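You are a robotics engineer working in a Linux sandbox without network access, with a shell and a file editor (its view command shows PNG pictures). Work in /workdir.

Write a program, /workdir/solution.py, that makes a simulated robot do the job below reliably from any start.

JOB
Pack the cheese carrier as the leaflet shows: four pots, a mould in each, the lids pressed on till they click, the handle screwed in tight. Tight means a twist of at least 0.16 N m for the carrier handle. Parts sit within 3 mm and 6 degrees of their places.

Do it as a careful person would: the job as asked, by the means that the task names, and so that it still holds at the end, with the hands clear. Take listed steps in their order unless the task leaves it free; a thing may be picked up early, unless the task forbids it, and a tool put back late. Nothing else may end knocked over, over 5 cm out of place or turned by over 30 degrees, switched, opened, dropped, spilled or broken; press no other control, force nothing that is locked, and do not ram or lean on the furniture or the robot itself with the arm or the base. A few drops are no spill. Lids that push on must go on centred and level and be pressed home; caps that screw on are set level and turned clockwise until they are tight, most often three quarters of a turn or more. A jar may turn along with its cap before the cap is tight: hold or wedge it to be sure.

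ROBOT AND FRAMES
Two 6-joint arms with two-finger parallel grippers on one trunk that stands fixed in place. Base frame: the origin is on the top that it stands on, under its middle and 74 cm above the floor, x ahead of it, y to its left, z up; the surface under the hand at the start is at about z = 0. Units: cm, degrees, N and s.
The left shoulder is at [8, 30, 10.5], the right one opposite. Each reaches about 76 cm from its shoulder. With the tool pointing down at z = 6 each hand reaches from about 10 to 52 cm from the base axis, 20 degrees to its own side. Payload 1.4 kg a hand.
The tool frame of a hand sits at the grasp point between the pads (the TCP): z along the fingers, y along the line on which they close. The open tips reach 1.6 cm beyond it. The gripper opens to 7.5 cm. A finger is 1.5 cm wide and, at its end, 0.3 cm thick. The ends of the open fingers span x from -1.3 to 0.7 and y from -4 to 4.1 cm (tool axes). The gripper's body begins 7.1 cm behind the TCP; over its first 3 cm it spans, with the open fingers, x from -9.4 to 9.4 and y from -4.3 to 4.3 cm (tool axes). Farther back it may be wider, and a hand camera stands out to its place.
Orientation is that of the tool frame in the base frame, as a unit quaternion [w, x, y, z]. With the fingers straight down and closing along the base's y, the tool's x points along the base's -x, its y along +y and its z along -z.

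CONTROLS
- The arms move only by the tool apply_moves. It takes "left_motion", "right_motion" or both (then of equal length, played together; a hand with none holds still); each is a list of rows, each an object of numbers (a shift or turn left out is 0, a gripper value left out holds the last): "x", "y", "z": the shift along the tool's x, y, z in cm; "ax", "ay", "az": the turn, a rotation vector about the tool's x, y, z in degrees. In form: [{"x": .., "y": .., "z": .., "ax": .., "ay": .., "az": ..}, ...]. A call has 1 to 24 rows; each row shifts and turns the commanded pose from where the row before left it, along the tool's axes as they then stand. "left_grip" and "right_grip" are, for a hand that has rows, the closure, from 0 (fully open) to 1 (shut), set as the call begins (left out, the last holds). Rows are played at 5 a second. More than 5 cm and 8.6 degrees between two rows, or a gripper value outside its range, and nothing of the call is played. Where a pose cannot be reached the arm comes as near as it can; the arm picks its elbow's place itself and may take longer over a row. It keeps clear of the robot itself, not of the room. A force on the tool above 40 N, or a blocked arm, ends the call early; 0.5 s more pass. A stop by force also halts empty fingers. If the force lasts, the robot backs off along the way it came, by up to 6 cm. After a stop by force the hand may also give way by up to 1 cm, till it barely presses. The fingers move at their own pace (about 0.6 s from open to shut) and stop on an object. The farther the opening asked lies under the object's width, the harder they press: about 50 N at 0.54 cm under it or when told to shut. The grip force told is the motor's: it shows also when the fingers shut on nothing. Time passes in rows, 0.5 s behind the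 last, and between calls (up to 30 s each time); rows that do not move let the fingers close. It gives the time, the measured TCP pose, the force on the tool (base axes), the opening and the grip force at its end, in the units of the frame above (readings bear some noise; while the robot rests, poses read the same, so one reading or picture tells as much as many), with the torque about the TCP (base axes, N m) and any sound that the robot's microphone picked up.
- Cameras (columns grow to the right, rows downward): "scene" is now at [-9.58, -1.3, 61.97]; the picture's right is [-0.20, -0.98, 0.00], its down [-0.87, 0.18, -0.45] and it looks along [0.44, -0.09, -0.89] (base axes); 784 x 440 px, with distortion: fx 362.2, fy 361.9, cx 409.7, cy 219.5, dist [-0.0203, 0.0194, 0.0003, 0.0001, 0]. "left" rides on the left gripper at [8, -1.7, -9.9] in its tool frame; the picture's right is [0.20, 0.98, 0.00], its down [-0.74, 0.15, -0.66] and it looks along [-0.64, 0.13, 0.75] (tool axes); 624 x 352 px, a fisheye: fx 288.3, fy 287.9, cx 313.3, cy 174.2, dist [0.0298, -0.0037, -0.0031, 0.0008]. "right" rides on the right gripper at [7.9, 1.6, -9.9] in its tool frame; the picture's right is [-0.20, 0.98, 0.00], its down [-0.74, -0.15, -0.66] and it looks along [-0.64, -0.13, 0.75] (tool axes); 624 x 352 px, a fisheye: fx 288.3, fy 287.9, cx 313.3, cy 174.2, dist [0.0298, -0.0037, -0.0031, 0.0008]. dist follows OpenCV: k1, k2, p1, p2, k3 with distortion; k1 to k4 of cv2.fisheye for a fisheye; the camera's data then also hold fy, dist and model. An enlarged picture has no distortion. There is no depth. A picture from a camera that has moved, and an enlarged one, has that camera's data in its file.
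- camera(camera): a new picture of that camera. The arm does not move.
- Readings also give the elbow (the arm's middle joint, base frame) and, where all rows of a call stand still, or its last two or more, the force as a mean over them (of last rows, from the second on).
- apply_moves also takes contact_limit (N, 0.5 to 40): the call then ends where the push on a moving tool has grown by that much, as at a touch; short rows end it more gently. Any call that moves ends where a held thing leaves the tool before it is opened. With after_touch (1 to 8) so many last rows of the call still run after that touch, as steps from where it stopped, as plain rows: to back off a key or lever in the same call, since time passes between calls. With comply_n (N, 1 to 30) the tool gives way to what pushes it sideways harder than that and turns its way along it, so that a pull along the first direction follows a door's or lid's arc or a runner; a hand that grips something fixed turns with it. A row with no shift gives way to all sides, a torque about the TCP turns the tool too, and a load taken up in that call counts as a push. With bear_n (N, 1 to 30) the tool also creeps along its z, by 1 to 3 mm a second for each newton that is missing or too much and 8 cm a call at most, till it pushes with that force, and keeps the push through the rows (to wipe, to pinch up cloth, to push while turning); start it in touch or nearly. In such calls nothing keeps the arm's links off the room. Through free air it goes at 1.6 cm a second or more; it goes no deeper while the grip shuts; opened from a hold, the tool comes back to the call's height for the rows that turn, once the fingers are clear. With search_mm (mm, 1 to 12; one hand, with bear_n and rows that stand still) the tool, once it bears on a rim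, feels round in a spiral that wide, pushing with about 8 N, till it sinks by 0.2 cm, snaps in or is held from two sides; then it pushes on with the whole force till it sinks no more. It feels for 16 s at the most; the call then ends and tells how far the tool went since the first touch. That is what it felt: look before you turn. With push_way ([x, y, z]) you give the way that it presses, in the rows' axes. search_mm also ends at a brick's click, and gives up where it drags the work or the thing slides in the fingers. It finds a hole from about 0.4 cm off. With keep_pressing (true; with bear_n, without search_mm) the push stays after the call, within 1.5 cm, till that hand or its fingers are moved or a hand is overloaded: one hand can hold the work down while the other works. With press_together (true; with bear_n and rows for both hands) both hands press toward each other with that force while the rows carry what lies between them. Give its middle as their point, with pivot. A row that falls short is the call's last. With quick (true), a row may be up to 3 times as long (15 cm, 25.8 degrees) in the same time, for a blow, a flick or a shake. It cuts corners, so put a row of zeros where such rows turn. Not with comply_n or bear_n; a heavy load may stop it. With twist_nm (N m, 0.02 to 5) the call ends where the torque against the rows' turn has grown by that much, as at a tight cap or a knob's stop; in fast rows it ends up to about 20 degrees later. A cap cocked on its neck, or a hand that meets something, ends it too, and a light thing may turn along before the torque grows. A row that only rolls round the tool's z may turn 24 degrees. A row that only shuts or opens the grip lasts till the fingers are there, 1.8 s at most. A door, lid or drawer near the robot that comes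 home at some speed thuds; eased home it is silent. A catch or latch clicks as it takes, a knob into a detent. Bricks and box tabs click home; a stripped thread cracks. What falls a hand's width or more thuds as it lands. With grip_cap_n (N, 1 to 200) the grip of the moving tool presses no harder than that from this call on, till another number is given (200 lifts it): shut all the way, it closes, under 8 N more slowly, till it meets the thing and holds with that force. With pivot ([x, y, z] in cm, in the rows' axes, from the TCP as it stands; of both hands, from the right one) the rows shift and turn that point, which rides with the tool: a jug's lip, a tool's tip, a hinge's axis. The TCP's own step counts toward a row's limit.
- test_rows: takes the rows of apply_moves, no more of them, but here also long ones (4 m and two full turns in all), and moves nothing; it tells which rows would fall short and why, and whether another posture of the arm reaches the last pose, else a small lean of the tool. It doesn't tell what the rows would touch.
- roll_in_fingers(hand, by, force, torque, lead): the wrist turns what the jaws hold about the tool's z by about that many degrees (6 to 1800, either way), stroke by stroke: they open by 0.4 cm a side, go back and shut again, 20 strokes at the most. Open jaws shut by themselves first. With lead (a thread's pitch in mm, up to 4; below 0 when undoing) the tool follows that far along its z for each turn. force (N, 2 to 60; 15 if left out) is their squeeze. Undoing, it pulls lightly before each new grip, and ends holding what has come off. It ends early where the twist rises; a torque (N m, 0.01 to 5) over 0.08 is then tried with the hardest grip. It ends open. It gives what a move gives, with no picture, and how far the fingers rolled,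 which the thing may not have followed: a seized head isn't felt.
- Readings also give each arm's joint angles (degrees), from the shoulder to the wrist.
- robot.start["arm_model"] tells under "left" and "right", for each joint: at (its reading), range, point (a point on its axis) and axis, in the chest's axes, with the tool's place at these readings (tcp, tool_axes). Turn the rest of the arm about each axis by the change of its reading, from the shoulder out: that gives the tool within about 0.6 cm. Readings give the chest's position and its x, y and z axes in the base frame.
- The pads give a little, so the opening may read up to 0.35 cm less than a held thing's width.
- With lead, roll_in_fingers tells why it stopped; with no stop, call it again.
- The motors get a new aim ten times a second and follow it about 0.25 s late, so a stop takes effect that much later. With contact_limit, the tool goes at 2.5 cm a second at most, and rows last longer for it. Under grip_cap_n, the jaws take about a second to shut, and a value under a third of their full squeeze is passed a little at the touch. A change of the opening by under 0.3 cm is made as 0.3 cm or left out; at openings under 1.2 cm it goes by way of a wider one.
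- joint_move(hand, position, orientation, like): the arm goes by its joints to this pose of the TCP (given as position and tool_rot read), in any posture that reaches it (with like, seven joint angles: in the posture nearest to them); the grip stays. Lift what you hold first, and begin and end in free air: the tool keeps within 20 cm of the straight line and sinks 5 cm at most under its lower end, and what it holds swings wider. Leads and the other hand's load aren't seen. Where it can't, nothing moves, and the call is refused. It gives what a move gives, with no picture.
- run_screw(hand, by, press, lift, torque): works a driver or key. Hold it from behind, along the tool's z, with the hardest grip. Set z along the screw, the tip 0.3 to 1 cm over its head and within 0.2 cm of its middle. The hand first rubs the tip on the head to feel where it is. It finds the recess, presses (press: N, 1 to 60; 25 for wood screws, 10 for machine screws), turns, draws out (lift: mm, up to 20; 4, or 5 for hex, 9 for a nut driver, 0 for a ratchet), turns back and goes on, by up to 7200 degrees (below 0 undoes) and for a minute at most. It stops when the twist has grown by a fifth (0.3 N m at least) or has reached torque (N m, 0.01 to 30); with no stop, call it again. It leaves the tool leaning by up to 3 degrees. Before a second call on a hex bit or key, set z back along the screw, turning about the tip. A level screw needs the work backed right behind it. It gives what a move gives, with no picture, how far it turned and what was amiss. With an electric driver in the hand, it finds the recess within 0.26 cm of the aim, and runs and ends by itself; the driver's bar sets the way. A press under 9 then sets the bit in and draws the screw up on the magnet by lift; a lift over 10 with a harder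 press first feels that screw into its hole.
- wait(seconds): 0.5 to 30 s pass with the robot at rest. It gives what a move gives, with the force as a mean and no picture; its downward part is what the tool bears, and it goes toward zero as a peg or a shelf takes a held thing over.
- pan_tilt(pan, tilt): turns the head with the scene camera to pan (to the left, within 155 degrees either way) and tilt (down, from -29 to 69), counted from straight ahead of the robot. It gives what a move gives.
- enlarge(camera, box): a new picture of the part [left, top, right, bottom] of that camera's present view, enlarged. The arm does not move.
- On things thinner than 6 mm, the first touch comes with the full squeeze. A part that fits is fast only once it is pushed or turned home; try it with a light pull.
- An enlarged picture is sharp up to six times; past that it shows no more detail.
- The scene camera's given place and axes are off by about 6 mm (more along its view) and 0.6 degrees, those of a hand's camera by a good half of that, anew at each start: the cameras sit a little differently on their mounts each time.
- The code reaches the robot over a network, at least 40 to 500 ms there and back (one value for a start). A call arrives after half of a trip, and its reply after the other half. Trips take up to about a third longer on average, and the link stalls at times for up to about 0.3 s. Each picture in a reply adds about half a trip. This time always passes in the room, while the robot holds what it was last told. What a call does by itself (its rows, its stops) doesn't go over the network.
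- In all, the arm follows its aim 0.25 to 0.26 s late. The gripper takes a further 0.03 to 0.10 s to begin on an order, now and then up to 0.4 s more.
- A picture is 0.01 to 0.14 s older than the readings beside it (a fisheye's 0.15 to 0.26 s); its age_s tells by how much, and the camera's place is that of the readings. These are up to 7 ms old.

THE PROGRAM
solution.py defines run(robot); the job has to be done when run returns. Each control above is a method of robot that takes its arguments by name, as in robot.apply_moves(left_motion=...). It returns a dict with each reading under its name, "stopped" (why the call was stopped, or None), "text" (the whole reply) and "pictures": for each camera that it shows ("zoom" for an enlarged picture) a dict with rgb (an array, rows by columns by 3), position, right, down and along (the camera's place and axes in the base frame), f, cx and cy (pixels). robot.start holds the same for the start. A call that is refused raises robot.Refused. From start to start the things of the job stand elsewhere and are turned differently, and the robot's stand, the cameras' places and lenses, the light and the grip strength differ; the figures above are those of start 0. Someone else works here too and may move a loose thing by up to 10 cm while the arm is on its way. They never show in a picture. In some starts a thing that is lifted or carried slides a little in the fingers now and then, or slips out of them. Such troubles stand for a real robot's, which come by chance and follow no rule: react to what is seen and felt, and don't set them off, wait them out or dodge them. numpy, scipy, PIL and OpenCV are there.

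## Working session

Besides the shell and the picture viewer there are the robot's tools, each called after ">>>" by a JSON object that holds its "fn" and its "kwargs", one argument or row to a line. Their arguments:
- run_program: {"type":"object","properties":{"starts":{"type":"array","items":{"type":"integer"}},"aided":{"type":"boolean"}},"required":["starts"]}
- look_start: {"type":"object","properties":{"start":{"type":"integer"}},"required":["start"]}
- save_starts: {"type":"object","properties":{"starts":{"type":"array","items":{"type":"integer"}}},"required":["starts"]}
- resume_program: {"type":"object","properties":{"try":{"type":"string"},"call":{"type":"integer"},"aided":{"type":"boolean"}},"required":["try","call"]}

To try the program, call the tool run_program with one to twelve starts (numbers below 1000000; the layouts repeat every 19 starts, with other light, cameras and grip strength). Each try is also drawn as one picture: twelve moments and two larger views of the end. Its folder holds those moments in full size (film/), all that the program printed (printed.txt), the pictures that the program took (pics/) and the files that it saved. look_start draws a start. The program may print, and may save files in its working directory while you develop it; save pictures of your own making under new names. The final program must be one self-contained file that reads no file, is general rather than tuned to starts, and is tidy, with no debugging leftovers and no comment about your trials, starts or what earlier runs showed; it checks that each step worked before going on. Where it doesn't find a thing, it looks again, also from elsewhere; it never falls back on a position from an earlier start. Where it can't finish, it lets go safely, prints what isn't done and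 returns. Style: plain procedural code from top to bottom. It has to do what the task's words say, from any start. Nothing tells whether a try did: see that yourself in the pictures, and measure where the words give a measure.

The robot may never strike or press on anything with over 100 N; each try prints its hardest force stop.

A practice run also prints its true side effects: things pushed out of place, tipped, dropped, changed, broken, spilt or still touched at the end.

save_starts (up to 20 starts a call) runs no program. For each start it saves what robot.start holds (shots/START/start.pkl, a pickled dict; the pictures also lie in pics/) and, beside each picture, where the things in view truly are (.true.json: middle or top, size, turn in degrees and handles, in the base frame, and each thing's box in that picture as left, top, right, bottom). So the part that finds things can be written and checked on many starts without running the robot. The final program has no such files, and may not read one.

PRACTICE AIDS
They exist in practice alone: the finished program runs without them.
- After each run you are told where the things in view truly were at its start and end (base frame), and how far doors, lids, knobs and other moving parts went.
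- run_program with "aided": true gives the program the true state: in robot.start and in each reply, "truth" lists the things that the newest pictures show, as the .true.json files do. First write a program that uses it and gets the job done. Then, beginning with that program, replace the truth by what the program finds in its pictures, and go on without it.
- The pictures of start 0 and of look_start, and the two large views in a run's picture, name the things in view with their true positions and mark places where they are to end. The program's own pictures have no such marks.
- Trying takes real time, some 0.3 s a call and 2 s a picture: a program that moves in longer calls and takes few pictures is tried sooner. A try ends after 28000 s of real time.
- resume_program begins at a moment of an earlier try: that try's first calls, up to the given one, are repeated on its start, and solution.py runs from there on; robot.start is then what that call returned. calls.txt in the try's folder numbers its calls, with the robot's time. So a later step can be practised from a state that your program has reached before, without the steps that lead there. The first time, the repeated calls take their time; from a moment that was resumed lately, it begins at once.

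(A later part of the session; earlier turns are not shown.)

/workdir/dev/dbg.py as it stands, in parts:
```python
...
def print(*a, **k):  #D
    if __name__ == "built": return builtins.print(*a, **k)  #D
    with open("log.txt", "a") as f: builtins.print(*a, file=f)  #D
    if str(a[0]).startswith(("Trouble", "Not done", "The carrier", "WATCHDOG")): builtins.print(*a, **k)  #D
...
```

```bash
cd /workdir/dev; sed -n 760,1160p ../solution.py
```

```text
def seat_of(carrier, name, place):
    """The part as it sits at this place of the carrier."""
    height = PARTS[name]["seat"] if name in PARTS else 0
    return thing(name, carrier["p"] + carrier["R"] @ (PLACES[place] + height * UP))


def top_of(carrier, name, place):
    return seat_of(carrier, name, place)["p"][2] + PARTS[name]["height"]


def on_carrier(item):
    carrier = state["carrier"]
    return np.abs((middle(item) - carrier["p"]) @ carrier["R"])[:2].max() < 9


def find_carrier():
    """Finds the carrier with the head camera, which it also serves to tell that camera's true distance."""
    old = state["carrier"]
    turned = compass(old["R"][:, 0]) if old else 0
    postures = [packed(thing(CARRIER, np.zeros(3), turn([0, 0, turned + a]))) for a in range(-42, 45, 6)]
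    for attempt, (y, half) in enumerate(((0, 35), (0, 20), (-25, 20), (25, 20))):
        for hand in SIDE if old or attempt else ():
            park(hand, 30, 16)
        centre = np.array([30.0, y, 0.0])
        view = survey(centre, half + 6)
        found = scan(view, postures, centre, (15, half), (1, 1, 0.3, 1, 1, 5), tries=5, step=0.5)
        if found and found[0]["fit"] > 0.55:
            carrier = refine(view, found[0], slack=(2, 2, 2, 1, 1, 2))
            sight = carrier["p"] - view["position"]
            state["head offset"] += float(np.clip(carrier["p"][2] / -unit(sight)[2], -3.5, 3.5))
            place = view["position"] - sight * view["position"][2] / sight[2]
            state["carrier"] = thing(CARRIER, place, turn([0, 0, compass(carrier["R"][:, 0])]))
            state["left"]["carrier"] = state["right"]["carrier"] = state["carrier"]
            state["carrier lost"] = False
            return
    raise Trouble("the carrier is not to be seen")


def postures_of(name, fallen):
    """The ways in which a part usually stands or lies, or those in which it may come to rest after a fall."""
    if not fallen:
        ways = [(0, 0)] + [(90, heading) for heading in range(0, 360, 10) if name == "handle"]
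        return [resting(name, tilt, heading, 0.4 * UP) for tilt, heading in ways]
    steps = ((0, 360), (22, 60), (45, 36), (67, 24), (88, 15), (115, 30), (143, 30), (180, 360))
    return [resting(name, tilt, heading, height * UP) for height in (0.6, 5.0)
            for tilt, step in steps for heading in range(0, 360, step)]


def credible(view, carrier, item):
    """Whether a fit is good enough for a loose part, and lies where and how one can lie."""
    name, is_usual = item["name"], tilt_of(item) < 10 or item["name"] == "handle"
    least_fit = 0.56 if name == "handle" else 0.6 if is_usual or worth(item) > 28 else 0.67
    least_worth = 15 if name != "mould" or is_usual else 25 if perforated(view, item) else 44
    is_clear = item["fit"] > least_fit and worth(item) > least_worth
    is_at_hand = middle(item)[0] < ROOM_AHEAD + 7 * (item["fit"] > 0.72 and worth(item) > (30 if is_usual else 48))
    is_flat = min(abs(tilt_of(item) - tilt) for tilt in PARTS[name]["rests"]) < 20 or worth(item) > 35
    is_resting = -1 < lowest(item) < 11 if on_carrier(item) else is_flat and -2 < lowest(item) < 3
    is_packed = (tilt_of(item) < 12 or worth(item) < 35) and any(
        kind == name and in_line(view, item, seat_of(carrier, name, place)) for kind, place in state["placed"])
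    is_sunk = any(np.linalg.norm((middle(item) - seat_of(carrier, kind, place)["p"])[:2]) < 2.6
                  and middle(item)[2] < top_of(carrier, kind, place) - 1.9 * ((name, kind) == ("mould", "pot"))
                  for kind, place in state["placed"])
    return is_clear and is_at_hand and is_resting and not (is_packed or is_sunk) and misses(item) < 3


def misses(item):
    """How often a fit at this spot has not held."""
    return sum(apart(item, other) < 2 for other in state["phantoms"])


def forget(item):
    """Takes the part off the list of loose things."""
    state["loose"] = [other for other in state["loose"] if apart(other, item) > 3.5]


def doubt(item):
    """Forgets a fit that has not held, so that the part is looked for again."""
    forget(item)
    state["phantoms"].append(item)
    state["searched"] = False


def note(view, carrier, seen):
    """Enters the credible ones of these fits in the list of loose things, unless the picture gave better ones there."""
    noted = view.setdefault("noted", [])
    fresh = [item for item in seen if shown(view, item, [packed(carrier)]) and credible(view, carrier, item)
             and not any(other["name"] == item["name"] and in_line(view, item, other) and worth(other) > worth(item)
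                         for other in noted)]
    for item in fresh:
        forget(item)
    state["loose"] += fresh
    noted += fresh
    return fresh


def comb(view, carrier, name, centre, half, fallen=False):
    """Scans a picture for loose parts of this kind, and notes them."""
    near = view["position"][2] < 45
    slack = (2, 2, 2, 15, 15, 15) if fallen else (1, 1, 1, 4, 4, 8) if near else (1, 1, 0.3, 2, 2, 8)
    seen = scan(view, postures_of(name, fallen), centre, half, slack, [packed(carrier)], 40 if fallen else 14)
    return note(view, carrier, seen)


def viewpoints(hand, drop):
    """Takes pictures in turn: of the spot of a drop, by the head camera past the arm, and by the hand's all round.

    Gives each with the carrier as that camera sees it, and the middle and half size of the area it covers."""
    def from_hand(outward, distance):
        engage(hand)
        park(hand, outward, distance)
        place, axes = pose(hand)
        return look(hand, WIDEST), state[hand]["carrier"], (place - 6 * axes[:, 0]) * [1, 1, 0], (20, 20)

    if drop is not None:
        yield from_hand(SIDE[hand] * bearing(hand, drop), np.clip(range_of(hand, drop) - 9, 16, 40))
        carrier = state[hand]["carrier"]
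        for heading in lanes(hand) if np.linalg.norm((drop - carrier["p"])[:2]) < 15 else ():
            yield look_over(engage(hand), carrier["p"], 17.0, heading), carrier, carrier["p"] * [1, 1, 0], (15, 15)
    for outward, beside in ((40, 22), (-30, 22), (40, -15), (90, 22), (-60, 22)):
        centre = np.array([27.0, state["carrier"]["p"][1] + beside * SIDE[hand], 0.0])
        engage(hand)
        park(hand, outward)
        yield survey(centre, 36), state["carrier"], centre, (25, 35)
    for distance, outward in ((30, 30), (30, -10), (30, -50), (16, -50), (16, 0), (16, 50), (16, 100), (30, 70)):
        yield from_hand(outward, distance)


def hand_for(item):
    """The part's own hand, or the other one where only that may get at it."""
    own = PARTS[item["name"]]["hand"]
    other = next(hand for hand in SIDE if hand != own)
    beyond = item.get("awkward") or range_of(own, middle(item)) > REACH
    return other if beyond and range_of(other, middle(item)) < REACH else own


def search(name):
    """Gives a loose part of this kind that a close look confirms. After a drop it first accounts for all of them."""
    hand, drop = PARTS[name]["hand"], state["fallen"].get(name)
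    pictures = viewpoints(hand, drop)
    for _ in range(MOST_LOOKS):
        enough = missing(name) <= 0 or (state["searched"] and loose(name))
        picture = None if enough else next(pictures, None)
        if picture:
            view, carrier, centre, half = picture
            for kind in PARTS:
                if PARTS[kind]["hand"] == hand and missing(kind) > 0:
                    comb(view, carrier, kind, centre, half)
            if drop is not None and missing(name) > 0:
                comb(view, carrier, name, centre, half, fallen=True)
            state["searched"] = drop is None
        elif loose(name):
            state["searched"] = True
            item = min(loose(name), key=lambda item: (tilt_of(item) < 35, apart(item, state["carrier"])))
            found = inspect(engage(hand_for(item)), item)
            if found:
                return found
        else:
            break
    state["fallen"].setdefault(name, state["carrier"]["p"])
    raise Trouble(f"no {name} is to be seen")


def straighten(hand, view, item):
    """Uses a part that stands upright on the table to correct the hand's tilt."""
    limit = 4 if state[hand]["levelled"] else 9
    return level(hand, view, item) if tilt_of(item) < limit and not on_carrier(item) else item


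def lanes(hand):
    """The two headings along which the hand's camera looks between the pots."""
    carrier = state[hand]["carrier"]
    outward = bearing(hand, carrier["p"])
    return outward + (compass(carrier["R"][:, 0]) - outward) % 90 - np.array([0, 90])


def look_over(hand, target, height, heading=None):
    """A wide picture by the open hand, held at this height nearly over the target, along the heading if it can."""
    outward, distance = bearing(hand, target), range_of(hand, target) - 2.5
    spot = np.append(arm_foot(hand), height) + turn([0, 0, outward]) @ [max(distance, 16), 0, 0]
    ways = [(spot, leaning(outward, lean)) for lean in np.arange(np.clip(3 * (distance - 16), -25, 0), 56, 5)]
    if heading is not None:
        spot = np.append(target[:2], height) - turn([0, 0, heading]) @ [height - 9.5, CAMERA[hand][1], 0]
        ways = [(spot, leaning(heading, lean)) for lean in (0, 5, -5, 10, -10, 15, 20, 25, 30, 35)] + ways
    travel(hand, *next((way for way in ways if joint_room(hand, *way) > 8), ways[-1]), OPEN)
    return look(hand, WIDE)


def inspect(hand, item):
    """Looks at a loose part and its neighbours with the hand's camera; gives the part if it is still there.

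    It looks from higher up at a long part, whose ends the fingers would hide, and where a look has missed before."""
    name, carrier, centre = item["name"], state[hand]["carrier"], middle(item) * [1, 1, 0]
    least = 12.0 if on_carrier(item) else 11.0 if name == "handle" else 7.5
    height = max(2 * middle(item)[2] - lowest(item) + 3.5, least) + 3 * min(misses(item), 2)
    lane = min(lanes(hand), key=lambda heading: abs(wrapped(2 * (heading - compass(item["R"][:, 2])))))
    view = look_over(hand, centre, height, lane if name == "handle" and on_carrier(item) else None)
    if on_carrier(item):
        carrier = sight_carrier(hand, view, [item], 2.0)
    state["loose"] = [other for other in state["loose"] if other is not item]
    fresh = comb(view, carrier, name, centre, (15, 15))
    if all(apart(item, other) > 4 for other in fresh):
        found = locate(view, item, [packed(carrier)], 2.5, (1.5, 1.5, 1.5, 12, 12, 12))
        fresh += note(view, carrier, [found])
    if all(apart(item, other) > 4 for other in fresh) and (tilt_of(item) > 10 or name in state["fallen"]):
        fresh += comb(view, carrier, name, centre, (10, 10), fallen=True)
    found = min(fresh, key=lambda other: apart(item, other), default=None)
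    if found and apart(item, found) <= 4:
        return straighten(hand, view, found)
    state["phantoms"].append(item)
    state["searched"] = False
    return None


def sight_carrier(hand, view, others, spread):
    """Finds the carrier in the hand's picture and corrects the hand's tilt by it."""
    slack = (1, 1, 1, 3, 3, 4)
    carrier = locate(view, packed(state[hand]["carrier"]), others, spread, slack)
    for spin, reach, enough in ((2.5, 0.8, 0.72), (-2.5, 0.8, 0.72), (0, 3.0, 0.5), (5, 1.5, 0.5), (-5, 1.5, 0.5)):
        if carrier["fit"] < enough:
            turned = spun(carrier, spin * UP, carrier["p"])
            carrier = best_fit(carrier, locate(view, turned, others, reach, slack, tries=3))
    if carrier["fit"] < 0.46:
        state["carrier lost"] = True
        raise Trouble("the carrier is no longer where it was seen")
    state[hand]["carrier"] = level(hand, view, carrier)
    return state[hand]["carrier"]


def engage(hand):
    """Makes this the hand at work. A new one first looks where the carrier stands by that arm's own readings."""
    if state["at work"] not in (hand, None):
        withdraw(state["at work"])
    state["at work"] = hand
    if state[hand]["carrier"] is state["carrier"]:
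        top = max([top_of(state["carrier"], name, place) for name, place in state["placed"]], default=4.0)
        view = look_over(hand, state["carrier"]["p"], top + 7)
        for spread in (3.5, 0.6):
            sight_carrier(hand, view, [], spread)
    return hand


def sight_held(hand, view):
    """Finds how the held part sits in the fingers, also where it has slid or swung in them."""
    place, axes = pose(hand)
    held = at_tool(state[hand]["held"], place, axes)
    found = locate(view, held, spread=0.7, slack=(1, 1, 1, 6, 6, 6))
    for swing in (0, 12, -12, 25, -25, 40, -40):
        if found["fit"] < 0.7:
            swung = spun(held, swing * axes[:, 1], place)
            found = best_fit(found, locate(view, swung, spread=1.6, slack=(1, 1, 1, 8, 8, 8)))
    if found["fit"] < 0.45:
        raise Trouble(f"the {held['name']} in the fingers is not to be made out")
    state[hand]["held"] = in_hand(hand, found)
    return found


# ---------------------------------------------------------------- taking up and putting down

def grip_of(item):
    """Where the part is gripped as it now stands or lies: height on the part, depth on the pad, width."""
    return PARTS[item["name"]]["standing" if tilt_of(item) < 35 else "foot" if item.get("by_foot") else "lying"]


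def grasp_pose(item, heading, lean, above=0.0):
    """The tool pose for gripping the part, or that far short of it on the way there."""
    height, depth, _ = grip_of(item)
    axis = item["R"][:, 2]
    top = axis if tilt_of(item) < 35 else UP
    axes = between(UP, top) @ leaning(heading, lean)
    return item["p"] + height * axis + above * top - depth * axes[:, 2], axes


def holding(held, target, axes, above=0.0):
    """The tool pose, nearest to the given axes, that holds the part as the target stands."""
    axes = between(axes @ held["R"][:, 2], target["R"][:, 2]) @ axes
    return target["p"] + above * UP - axes @ held["p"], axes


def reaches(hand, place, axes, above, room=6):
    """Whether the arm gets to this pose and to one above it, clear of the robot and with room for the camera."""
    failed = any(np.linalg.norm((place - spot)[:2]) < 2.5 and Rotation.from_matrix(tool.T @ axes).magnitude() < 0.25
                 for spot, tool in state[hand]["out of reach"])
    return (not failed and range_of(hand, place + axes @ WRIST) > 13.5
            and clearance(hand, place, axes, 6.0, own_body()) > 2.2
            and clearance(hand, place, axes, None, obstacles(hand)) > 0.7
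            and joint_room(hand, place, axes) > room and joint_room(hand, place + above * UP, axes) > room / 2)


def choose_heading(hand, item, lean, above, posts):
    """The heading for gripping a standing part that leaves most room, or None where the arm can't do it."""
    options = []
    for roll in (0, 15, -15, 30, -30, 45, -45, 60, -60, 75, -75, 90, -90):
        heading = bearing(hand, item["p"]) + roll
        gap = clearance(hand, *grasp_pose(item, heading, lean), grip_of(item)[2] + 1.5, posts)
        options.append((min(gap, 1.4) - abs(roll) / 120, gap, heading))
    return next((heading for _, gap, heading in sorted(options, reverse=True)
                 if gap > -0.5 and reaches(hand, *grasp_pose(item, heading, lean), above)), None)


def plan_carry(hand, item, place):
    """The least lean, and the two headings, with which the hand both takes the part and sets it in its place."""
    name = item["name"]
    seat, posts = seat_of(state[hand]["carrier"], name, place), obstacles(hand, item)
    if on_carrier(item):
        posts = posts[np.linalg.norm(posts[:, :2] - item["p"][:2], axis=1) > 1.5]
    for lean in (15, 20, 10, 25, 5, 30, 0, 35, -10, 40, -20, 45, 50):
        if name != "handle":
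            onto = choose_heading(hand, seat, lean, PARTS[name]["depth"] + 2.5, own_body())
        else:
            onto = viewing_heading(hand, seat, lean) if len(stroke_headings(hand, seat, lean)) > 20 else None
        heading = None if onto is None else choose_heading(hand, item, lean, 5.0, posts)
        if heading is not None:
            return lean, heading, onto
    return None


def take(hand, item, heading, lean):
    """Comes down on the part after a last look at it, and grips it."""
    name, (height, depth, width) = item["name"], grip_of(item)
    standing, opening = tilt_of(item) < 35, min(width + 1.6, OPEN)
    clear = (PARTS[name]["height"] - height if standing else width / 2) + 1.7 - depth
    travel(hand, *grasp_pose(item, heading, lean, clear + 0.7), opening)
    view, around = look(hand), [packed(state[hand]["carrier"])]
    found = locate(view, item, around, 1.3)
    for spin in (0,) if standing else (0, 7, -7):
        if found["fit"] < 0.7:
            found = max(found, locate(view, spun(item, spin * UP, middle(item)), around, 2.6), key=worth)
    in_colour = item.get("by_foot") or tinted(view, found, around)[0] > 0.35
    least_fit = 0.44 if apart(found, item) < 0.7 else 0.52
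    if found["fit"] < least_fit or not in_colour or grip_of(found) != grip_of(item):
        raise Trouble(f"the {name} is no longer where it was seen")
    found = straighten(hand, view, found)
    if not standing and tilt_of(found) < 170:
        heading += wrapped(2 * (compass(found["R"][:, 2]) - heading)) / 2
    grasp = grasp_pose(found, heading, lean)
    blocked = move(hand, grasp_pose(found, heading, lean, clear), grasp, pace=1.0, contact_limit=12)
    if not blocked:
        settle(hand, *grasp, within=0.13, tries=2)
    held = in_hand(hand, found)
    if pose(hand)[0][2] - grasp[0][2] > 0.7:
        raise Trouble(f"the fingers met something beside the {name}")
    set_jaws(hand, 0, SQUEEZE)
    if not -0.6 < reading(hand, "grip_width") - width < 0.4:
        raise Trouble(f"the fingers did not close on the {name}")
    state[hand]["held"] = held
    forget(found)
    if tilt_of(found) < 3 and found["p"][2] < 1.8 and not on_carrier(found):
        state[hand]["spots"].append(found["p"])


def release(hand):
    """Opens the fingers just clear of the part and draws them back from it."""
    state[hand]["held"] = None
    set_jaws(hand, min(float(reading(hand, "grip_width")) + 1.7, OPEN))
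    place, axes = pose(hand)
    move(hand, within_reach(hand, place + 2.2 * UP - 1.5 * axes[:, 2], axes), pace=1.5, rest=1)


def slant(held, lean):
    """The held part's tilt toward the tool's heading when the tool leans so."""
    axis = leaning(0, lean) @ held["R"][:, 2]
    return np.degrees(np.arctan2(axis[0], axis[2]))


def find_rest(hand, held, tilt, posts, suits=None):
    """A free spot for putting the held part down with this tilt: gives the part there, and the tool's axes."""
    lean = wrapped(slant(held, 0) - tilt)
    spots = state[hand]["spots"] if hand == PARTS[held["name"]]["hand"] else []
    spots = sorted(spots, key=lambda spot: abs(range_of(hand, spot) - 28 - lean / 8))
    spots += [state[hand]["carrier"]["p"] * [1, 0, 1] + [-15, beside, 0] for beside in (0, -7, 7)]
    for roll in (0, 30, -30, 60, -60, 90, -90) if -31 < lean < 76 else ():
        for spot in spots:
            heading = bearing(hand, spot) + roll
            target = resting(held["name"], tilt, heading, spot)
            place, axes = holding(held, target, leaning(heading, lean))
            if (clearance(hand, place, axes, 6.0, posts, held) > 0.8
                    and clearance(hand, place, axes, 6.0, with_floor(posts, spot[2])) > 0.2
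                    and reaches(hand, place, axes, 4.0) and (not suits or suits(target))):
                return target, axes
    return None


def put_down(hand, target, axes):
    """Lowers the held part till it touches, and lets go."""
    travel(hand, *holding(state[hand]["held"], target, axes, 3.2))
    view = look(hand, WIDE)
    try:
        sight_held(hand, view)
    except Trouble as trouble:
        print(trouble)
    place, axes = holding(state[hand]["held"], target, pose(hand)[1])
    move(hand, (place + 1.5 * UP, axes))
    load = bearing_force(hand)
    for depth in (0.6, 0.6, 1.2, 1.8, 2.4):
        move(hand, (place - depth * UP, axes), pace=0.5, contact_limit=7)
        if pose(hand)[0][2] < place[2] + 1.3 and bearing_force(hand) > load + 2.0:
            break
    release(hand)
    name, tilt = target["name"], tilt_of(target)
    spot = np.append(middle(target)[:2], lowest(target))
    state["loose"].append(resting(name, 0, 0, spot) if tilt <= PARTS[name]["steady"] + 1 else target)
```

```bash
cd /workdir/dev; sed -n 1160,1560p ../solution.py
```

```text
    state["loose"].append(resting(name, 0, 0, spot) if tilt <= PARTS[name]["steady"] + 1 else target)


def lying_grasps(hand, item, posts, leans=(-25, -20, -30, -15, 0, 10, -10, 20, 30, 40), room=6):
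    """The headings and leans with which the hand can grip a lying part across its axis."""
    toward = compass(item["R"][:, 2]) if tilt_of(item) < 170 else bearing(hand, item["p"]) + 60
    posts = with_floor(posts, min(lowest(item), 1.0))
    for lean in leans:
        for heading in (toward, toward + 180):
            place, axes = grasp_pose(item, heading, lean)
            if (clearance(hand, place, axes, grip_of(item)[2] + 1.2, posts) > 0
                    and clearance(hand, place, axes, None, posts) > 2.2 and reaches(hand, place, axes, 4.0, room)):
                yield heading, lean


def plan_righting(hand, item):
    """How to grip a part and where to put it so that it stands within its hand's reach, or at least lies better."""
    name, tilt, posts = item["name"], tilt_of(item), obstacles(hand, item)
    if tilt < 35:
        grasps = [(choose_heading(hand, item, lean, 5.0, posts), lean) for lean in (15, 5, 25, 35)]
        grasps = [grasp for grasp in grasps if grasp[0] is not None]
    else:
        grasps = list(lying_grasps(hand, item, posts))

    def well_laid(room):
        return lambda target: any(abs(wrapped(heading - compass(target["R"][:, 2]))) < 1
                                  for heading, _ in lying_grasps(PARTS[name]["hand"], target, posts, (-25,), room))

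    aims = [(aim, None) for aim in (0, 10, 20, 27, 45, 70) if aim <= PARTS[name]["steady"]]
    aims += [(aim, None) for aim in (90, 105, 120) if tilt > aim + 35]
    aims += [(143 if name == "lid" else 90, well_laid(room)) for room in (16, 6) if tilt >= 35]
    if tilt >= 35 and (hand != PARTS[name]["hand"] or item.get("by_foot") or on_carrier(item)):
        aims.append((143 if name == "lid" else 90, None))
    for aim, suits in aims:
        for heading, lean in sorted(grasps, key=lambda grasp: abs(grasp[1] - 5)) if aim >= tilt - 35 else grasps:
            place, axes = grasp_pose(item, heading, lean)
            held = dict(item, p=(item["p"] - place) @ axes, R=axes.T @ item["R"])
            side = np.sign(slant(held, lean)) if tilt < 170 else 1
            rest = find_rest(hand, held, side * aim, posts, suits)
            if rest:
                return heading, lean, rest
    return None


def hand_on(hand, item):
    """Leaves a part that this hand can't deal with to the other one; failing that, to a new search."""
    awkward = dict(item, awkward=True, by_foot=False)
    if hand_for(awkward) == hand:
        doubt(item)
    else:
        forget(item)
        state["loose"].append(awkward)
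    raise Trouble(f"the {hand} hand can't get at the {item['name']}")


# ---------------------------------------------------------------- packing

TIGHT = 0.16  # N m
MOST_STROKES = 24
SPARE_TRIES = 14


def sight_seat(hand, place, spread):
    """Finds the held part and what it goes onto in one picture; gives the part as it is to sit."""
    view = look(hand)
    held = sight_held(hand, view)
    name = held["name"]
    carrier = sight_carrier(hand, view, [held], spread)
    held, seat = at_tool(state[hand]["held"], *pose(hand)), seat_of(carrier, name, place)
    below = seat_of(carrier, PARTS[name]["onto"], place)
    around = dict(carrier, parts=[part for part in carrier["parts"] if np.any(part[1][:2] != PLACES[place, :2])])
    found = locate(view, below, [held, around], 0.25, (0.15, 0.15, 0.05, 0.3, 0.3, 0.3), tries=2)
    return thing(name, seat["p"] + (found["p"] - below["p"] if found["fit"] > 0.55 else 0))


def line_up(hand, place, seat, nudge):
    """Brings the held part over the mouth of its seat, nudged along the line of sight; gives the seat so aimed at."""
    depth = PARTS[seat["name"]]["depth"]
    for _ in range(3):
        hover = holding(state[hand]["held"], seat, pose(hand)[1], depth + 0.8)
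        home = holding(state[hand]["held"], seat, hover[1])
        if joint_room(hand, *hover) < -4 or clearance(hand, *home, None, with_floor(obstacles(hand), 1.4)) < 0.3:
            raise Trouble(f"the {seat['name']} has turned too far in the fingers")
        move(hand, hover, pace=1.5)
        settle(hand, *hover, within=0.2, tries=1)
        seat = sight_seat(hand, place, 0.6)
        held = at_tool(state[hand]["held"], *pose(hand))
        if np.linalg.norm((held["p"] - seat["p"])[:2]) < 0.35 and tilt_of(held) < 3:
            break
    seat = dict(seat, p=seat["p"] + turn([0, 0, heading_of(pose(hand)[1])]) @ [nudge, 0, 0])
    mouth = holding(state[hand]["held"], seat, pose(hand)[1], depth + 0.3)
    move(hand, mouth)
    settle(hand, *mouth, within=0.08)
    return seat


def clicked():
    return "snap" in state["heard"] or "click" in state["heard"]


def press_lid(hand, over):
    """Presses the lid ever harder till it clicks; tells whether it did."""
    for force in (7, 14, 20, 26, 32):
        press(hand, force, over)
        if clicked():
            break
    press(hand, 0)
    return clicked()


def insert(hand, place, heading, lean):
    """Carries the held part to the carrier and lowers it into its seat, lining it up anew where it catches."""
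    name = state[hand]["held"]["name"]
    seat, depth = seat_of(state[hand]["carrier"], name, place), PARTS[name]["depth"]
    travel(hand, *holding(state[hand]["held"], seat, leaning(heading, lean), depth + 2.0))
    seat = sight_seat(hand, place, 2.0)
    for nudge, most_short in ((0, 0.58), (-1, 0.58), (1, 0.58), (0, 0.9), (-1.6, 0.9), (1.6, 0.9)):
        seat = line_up(hand, place, seat, nudge * PARTS[name]["play"])
        state["heard"] = ""
        goal, axes = holding(state[hand]["held"], seat, pose(hand)[1], {"mould": 0.6, "handle": 0.4}.get(name, -0.1))
        move(hand, (goal, axes), pace=0.6, contact_limit=10)
        short = pose(hand)[0][2] - goal[2]
        if name == "lid":
            home = short < most_short and press_lid(hand, goal)
        else:
            home = short < 0.9 and (name != "handle" or start_thread(hand, lean))
        if home:
            return release(hand)
        rise(hand, max(goal[2] + depth + 1.0 - pose(hand)[0][2], 0.5))
    raise Trouble(f"the {name} does not go into its place")


def review(hand, name, place, felt):
    """Looks whether the part sits in its place; one that lies near it instead is noted as loose.

    A part that was felt to go home counts as packed unless the picture plainly shows otherwise."""
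    view = look(hand)
    carrier = sight_carrier(hand, view, [seat_of(state[hand]["carrier"], name, place)], 0.9)
    seat = seat_of(carrier, name, place)
    found = locate(view, seat, [packed(carrier)], 0.9)
    in_place = np.linalg.norm(found["p"] - seat["p"]) < 0.45 and tilt_of(found) < 6
    if (felt and (in_place or found["fit"] < 0.7)) or (name in ("pot", "mould") and in_place and found["fit"] > 0.55):
        state["placed"].append((name, place))
        return True
    if found["fit"] < 0.7 or not note(view, carrier, [found]):
        state["fallen"][name] = seat["p"]
        state["searched"] = False
    return False


def stroke_headings(hand, seat, lean):
    """The headings, five degrees apart and clockwise, through which the hand can turn the seated handle."""
    headings = bearing(hand, seat["p"]) + np.arange(60, -61, -5)
    return [heading for heading in headings if joint_room(hand, *grasp_pose(seat, heading, lean)) > 7]


def viewing_heading(hand, seat, lean):
    """Of the first headings of a stroke, the one from which the camera best sees the boss between the pots."""
    def askew(heading):
        place, axes = grasp_pose(seat, heading, lean)
        side = compass(place + axes @ CAMERA[hand] - seat["p"])
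        return abs(wrapped(4 * (side - compass(state[hand]["carrier"]["R"][:, 0]))))

    return min(stroke_headings(hand, seat, lean)[:-12], key=askew)


def twist(hand, centre, angle, **options):
    """Turns the tool clockwise about the upright through the centre; tells whether a limit stopped that."""
    place, axes = pose(hand)
    spins = [turn([0, 0, -part]) for part in np.linspace(0, angle, int(abs(angle) / 8) + 2)[1:]]
    return move(hand, *[(centre + spin @ (place - centre), spin @ axes) for spin in spins], swing=8.5, **options)


def sight_handle(hand):
    """Finds the handle on the carrier's stud; gives it, and its offset from where it is to sit."""
    view = look(hand)
    seat = seat_of(state[hand]["carrier"], "handle", MIDDLE)
    carrier = sight_carrier(hand, view, [seat], 0.9)
    seat = seat_of(carrier, "handle", MIDDLE)
    found = locate(view, dict(seat, p=seat["p"] + 0.3 * UP), [packed(carrier)], 0.9)
    return found, found["p"] - seat["p"]


def on_stud(handle, offset):
    return handle["fit"] > 0.5 and np.linalg.norm(offset[:2]) < 0.35 and offset[2] < 0.72 and tilt_of(handle) < 8


def knob_of(handle):
    return handle["p"] + PARTS["handle"]["standing"][0] * handle["R"][:, 2]


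def start_thread(hand, lean):
    """Gives the held handle its first stroke if it stands on the stud; tells whether it does."""
    press(hand, 5)
    handle, offset = sight_handle(hand)
    if on_stud(handle, offset):
        last = stroke_headings(hand, handle, lean)[-1]
        state["threaded"], state[hand]["held"] = True, None
        twist(hand, knob_of(handle), wrapped(heading_of(pose(hand)[1]) - last), twist_nm=0.15)
    press(hand, 0)
    return state["threaded"]


def tighten(hand, knob, idle):
    """Turns on in small steps, holding the carrier down, till the twist is safely over TIGHT; tells whether it came."""
    set_jaws(hand, 0)
    press(hand, 14)
    twists = [0.0]
    while len(twists) < 26 and min(twists[-2:]) < TIGHT + 0.11:
        twist(hand, knob, 2.0, rest=2)
        twists.append(reading(hand, "torque")[2] - idle)
    press(hand, 0)
    return sorted(twists)[-2] > TIGHT + 0.06


def screw_in(hand):
    """Turns the handle that stands on the stud, stroke by stroke, till it is tight."""
    seat = seat_of(state[hand]["carrier"], "handle", MIDDLE)
    lean = max(range(15, 45, 5), key=lambda lean: len(stroke_headings(hand, seat, lean)) - lean / 5.1)
    headings, opening = stroke_headings(hand, seat, lean), grip_of(seat)[2] + 1.9
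    if len(headings) < 8:
        raise Trouble("the handle is out of reach")
    travel(hand, *grasp_pose(seat, headings[0], lean, 3.6), opening)
    idle, snug = [], False
    for stroke in range(MOST_STROKES):
        handle, offset = sight_handle(hand)
        if not on_stud(handle, offset):
            state.update(threaded=False, searched=False)
            state["fallen"]["handle"] = seat["p"]
            raise Trouble("the handle is not on the stud")
        knob = knob_of(handle)
        upright = thing("handle", knob - knob_of(thing("handle", np.zeros(3))))
        if stroke == 0:
            move(hand, grasp_pose(upright, headings[0], lean, 3.0), grasp_pose(upright, headings[0], lean), pace=1.0)
        settle(hand, *grasp_pose(upright, headings[0], lean), within=0.25, tries=2)
        if snug and tighten(hand, knob, np.median(idle) if idle else 0.05):
            release(hand)
            if offset[2] > 0.28:
                raise Trouble("the handle binds before it is home")
            return
        set_jaws(hand, 0, SQUEEZE)
        press(hand, 6)
        snug = twist(hand, knob, wrapped(heading_of(pose(hand)[1]) - headings[-1]), twist_nm=0.15)
        if not snug:
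            idle.append(reading(hand, "torque")[2])
            snug = idle[-1] > np.median(idle) + 0.12
        press(hand, 0, opening=opening)
        turned = heading_of(pose(hand)[1])
        back = turned + np.linspace(0, wrapped(headings[0] - turned), int(abs(wrapped(headings[0] - turned)) / 8) + 2)
        move(hand, *[grasp_pose(upright, heading, lean) for heading in back[1:]], swing=8.5, rest=1)
    raise Trouble("the handle does not come tight")


def recover(hand):
    """Frees the hand after a trouble: what it still holds is put down, and the fingers are drawn clear."""
    if state[hand]["wound"].any():
        press(hand, 0)
    held = state[hand]["held"]
    if held:
        posts = obstacles(hand)
        side = np.sign(slant(held, 20))
        rest = next(filter(None, (find_rest(hand, held, side * tilt, posts) for tilt in (0, 20, 90, 143))), None)
        if not rest:
            raise Trouble(f"there is no room to put the {held['name']} down")
        put_down(hand, *rest)
    elif pose(hand)[0][2] < 15:
        release(hand)
    name, place, state["dropped"] = state["dropped"], state["aim"], None
    if name and place in free_places(name):
        if np.linalg.norm((pose(hand)[0] - seat_of(state[hand]["carrier"], name, place)["p"])[:2]) < 5:
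            review(hand, name, place, False)


def free_places(name):
    """The places that still lack this part, the farthest from its arm first."""
    places = [MIDDLE] if name == "handle" else range(4)
    return sorted((place for place in places if (name, place) not in state["placed"]),
                  key=lambda place: -range_of(PARTS[name]["hand"], seat_of(state["carrier"], name, place)["p"]))


def advance(name):
    """One step toward packing the next part of this kind: finds it, and either rights it or puts it in."""
    if state["carrier lost"]:
        find_carrier()
    if state["threaded"]:
        hand = engage(PARTS[name]["hand"])
        screw_in(hand)
        return review(hand, name, MIDDLE, True)
    item, hand = search(name), state["at work"]
    if tilt_of(item) >= 35 or hand != PARTS[name]["hand"]:
        plan = plan_righting(hand, item)
        if not plan and "foot" in PARTS[name]:
            item = dict(item, by_foot=True)
            plan = plan_righting(hand, item)
        heading, lean, rest = plan or hand_on(hand, item)
        take(hand, item, heading, lean)
        return put_down(hand, *rest)
    places = free_places(name)
    gaps = [apart(item, seat_of(state[hand]["carrier"], name, place)) for place in places]
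    place = state["aim"] = places[np.argmin(gaps)] if min(gaps) < 3 else places[0]
    if name != "lid" and min(gaps) < (0.8 if name == "handle" else 0.45) and tilt_of(item) < 6:
        forget(item)
        return state.update(threaded=True) if name == "handle" else state["placed"].append((name, place))
    lean, heading, onto = plan_carry(hand, item, place) or hand_on(hand, item)
    take(hand, item, heading, lean)
    insert(hand, place, onto, lean)
    if name != "handle" and not review(hand, name, place, name == "lid"):
        raise Trouble(f"the {name} does not sit right")


def lacking(name):
    return PARTS[name]["count"] - [kind for kind, _ in state["placed"]].count(name)


def pack(name):
    """Packs all parts of one kind; tells whether that worked. Gives up where one trouble comes again and again."""
    state["searched"], troubles = False, []
    for _ in range(PARTS[name]["count"] + SPARE_TRIES):
        try:
            if troubles and state["at work"]:
                recover(state["at work"])
            if lacking(name):
                advance(name)
            troubles = []
        except Trouble as trouble:
            print("Trouble:", trouble)
            troubles.append(str(trouble))
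        if not lacking(name) or (troubles and troubles.count(troubles[-1]) > 3):
            break
    return not lacking(name)


def withdraw(hand):
    """Puts down what the hand may still hold and takes it clear of the work."""
    for _ in range(3):
        try:
            if state[hand]["held"] or gripping(hand):
                recover(hand)
            return park(hand, 20)
        except Trouble as trouble:
            print("Trouble:", trouble)


def run(robot):
    start = robot.start
    state.update(robot=robot, reading=start, model=start["arm_model"], chest=np.array(start["chest position"]),
                 head=start["pictures"]["scene"], carrier=None, placed=[], loose=[], phantoms=[], fallen={},
                 heard="", dropped=None, searched=False, threaded=False, aim=0)
    state.update({"head offset": 0.0, "carrier lost": True, "at work": None})
    for hand in SIDE:
        state[hand] = {"skew": np.zeros(3), "levelled": False, "mounts": [], "held": None, "carrier": None,
                       "spots": [], "wound": np.zeros(6), "out of reach": []}
    for name in PARTS:
        if not pack(name):
            break
    if state["at work"]:
        withdraw(state["at work"])
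    undone = [f"{lacking(name)} {name}" for name in PARTS if lacking(name)]
    print("Not done: " + ", ".join(undone) if undone else "The carrier is packed.")
```

```bash
cd /workdir; cp solution.py dev/final_v1.py; md5sum solution.py; grep -nE "open\(|pickle|truth|#D|import (os|sys|time)" solution.py; python -c "import ast;ast.parse(open('solution.py').read());print('ok')"
```

```text
677c30752832c418e57017e2ad5686b8  solution.py
ok
```

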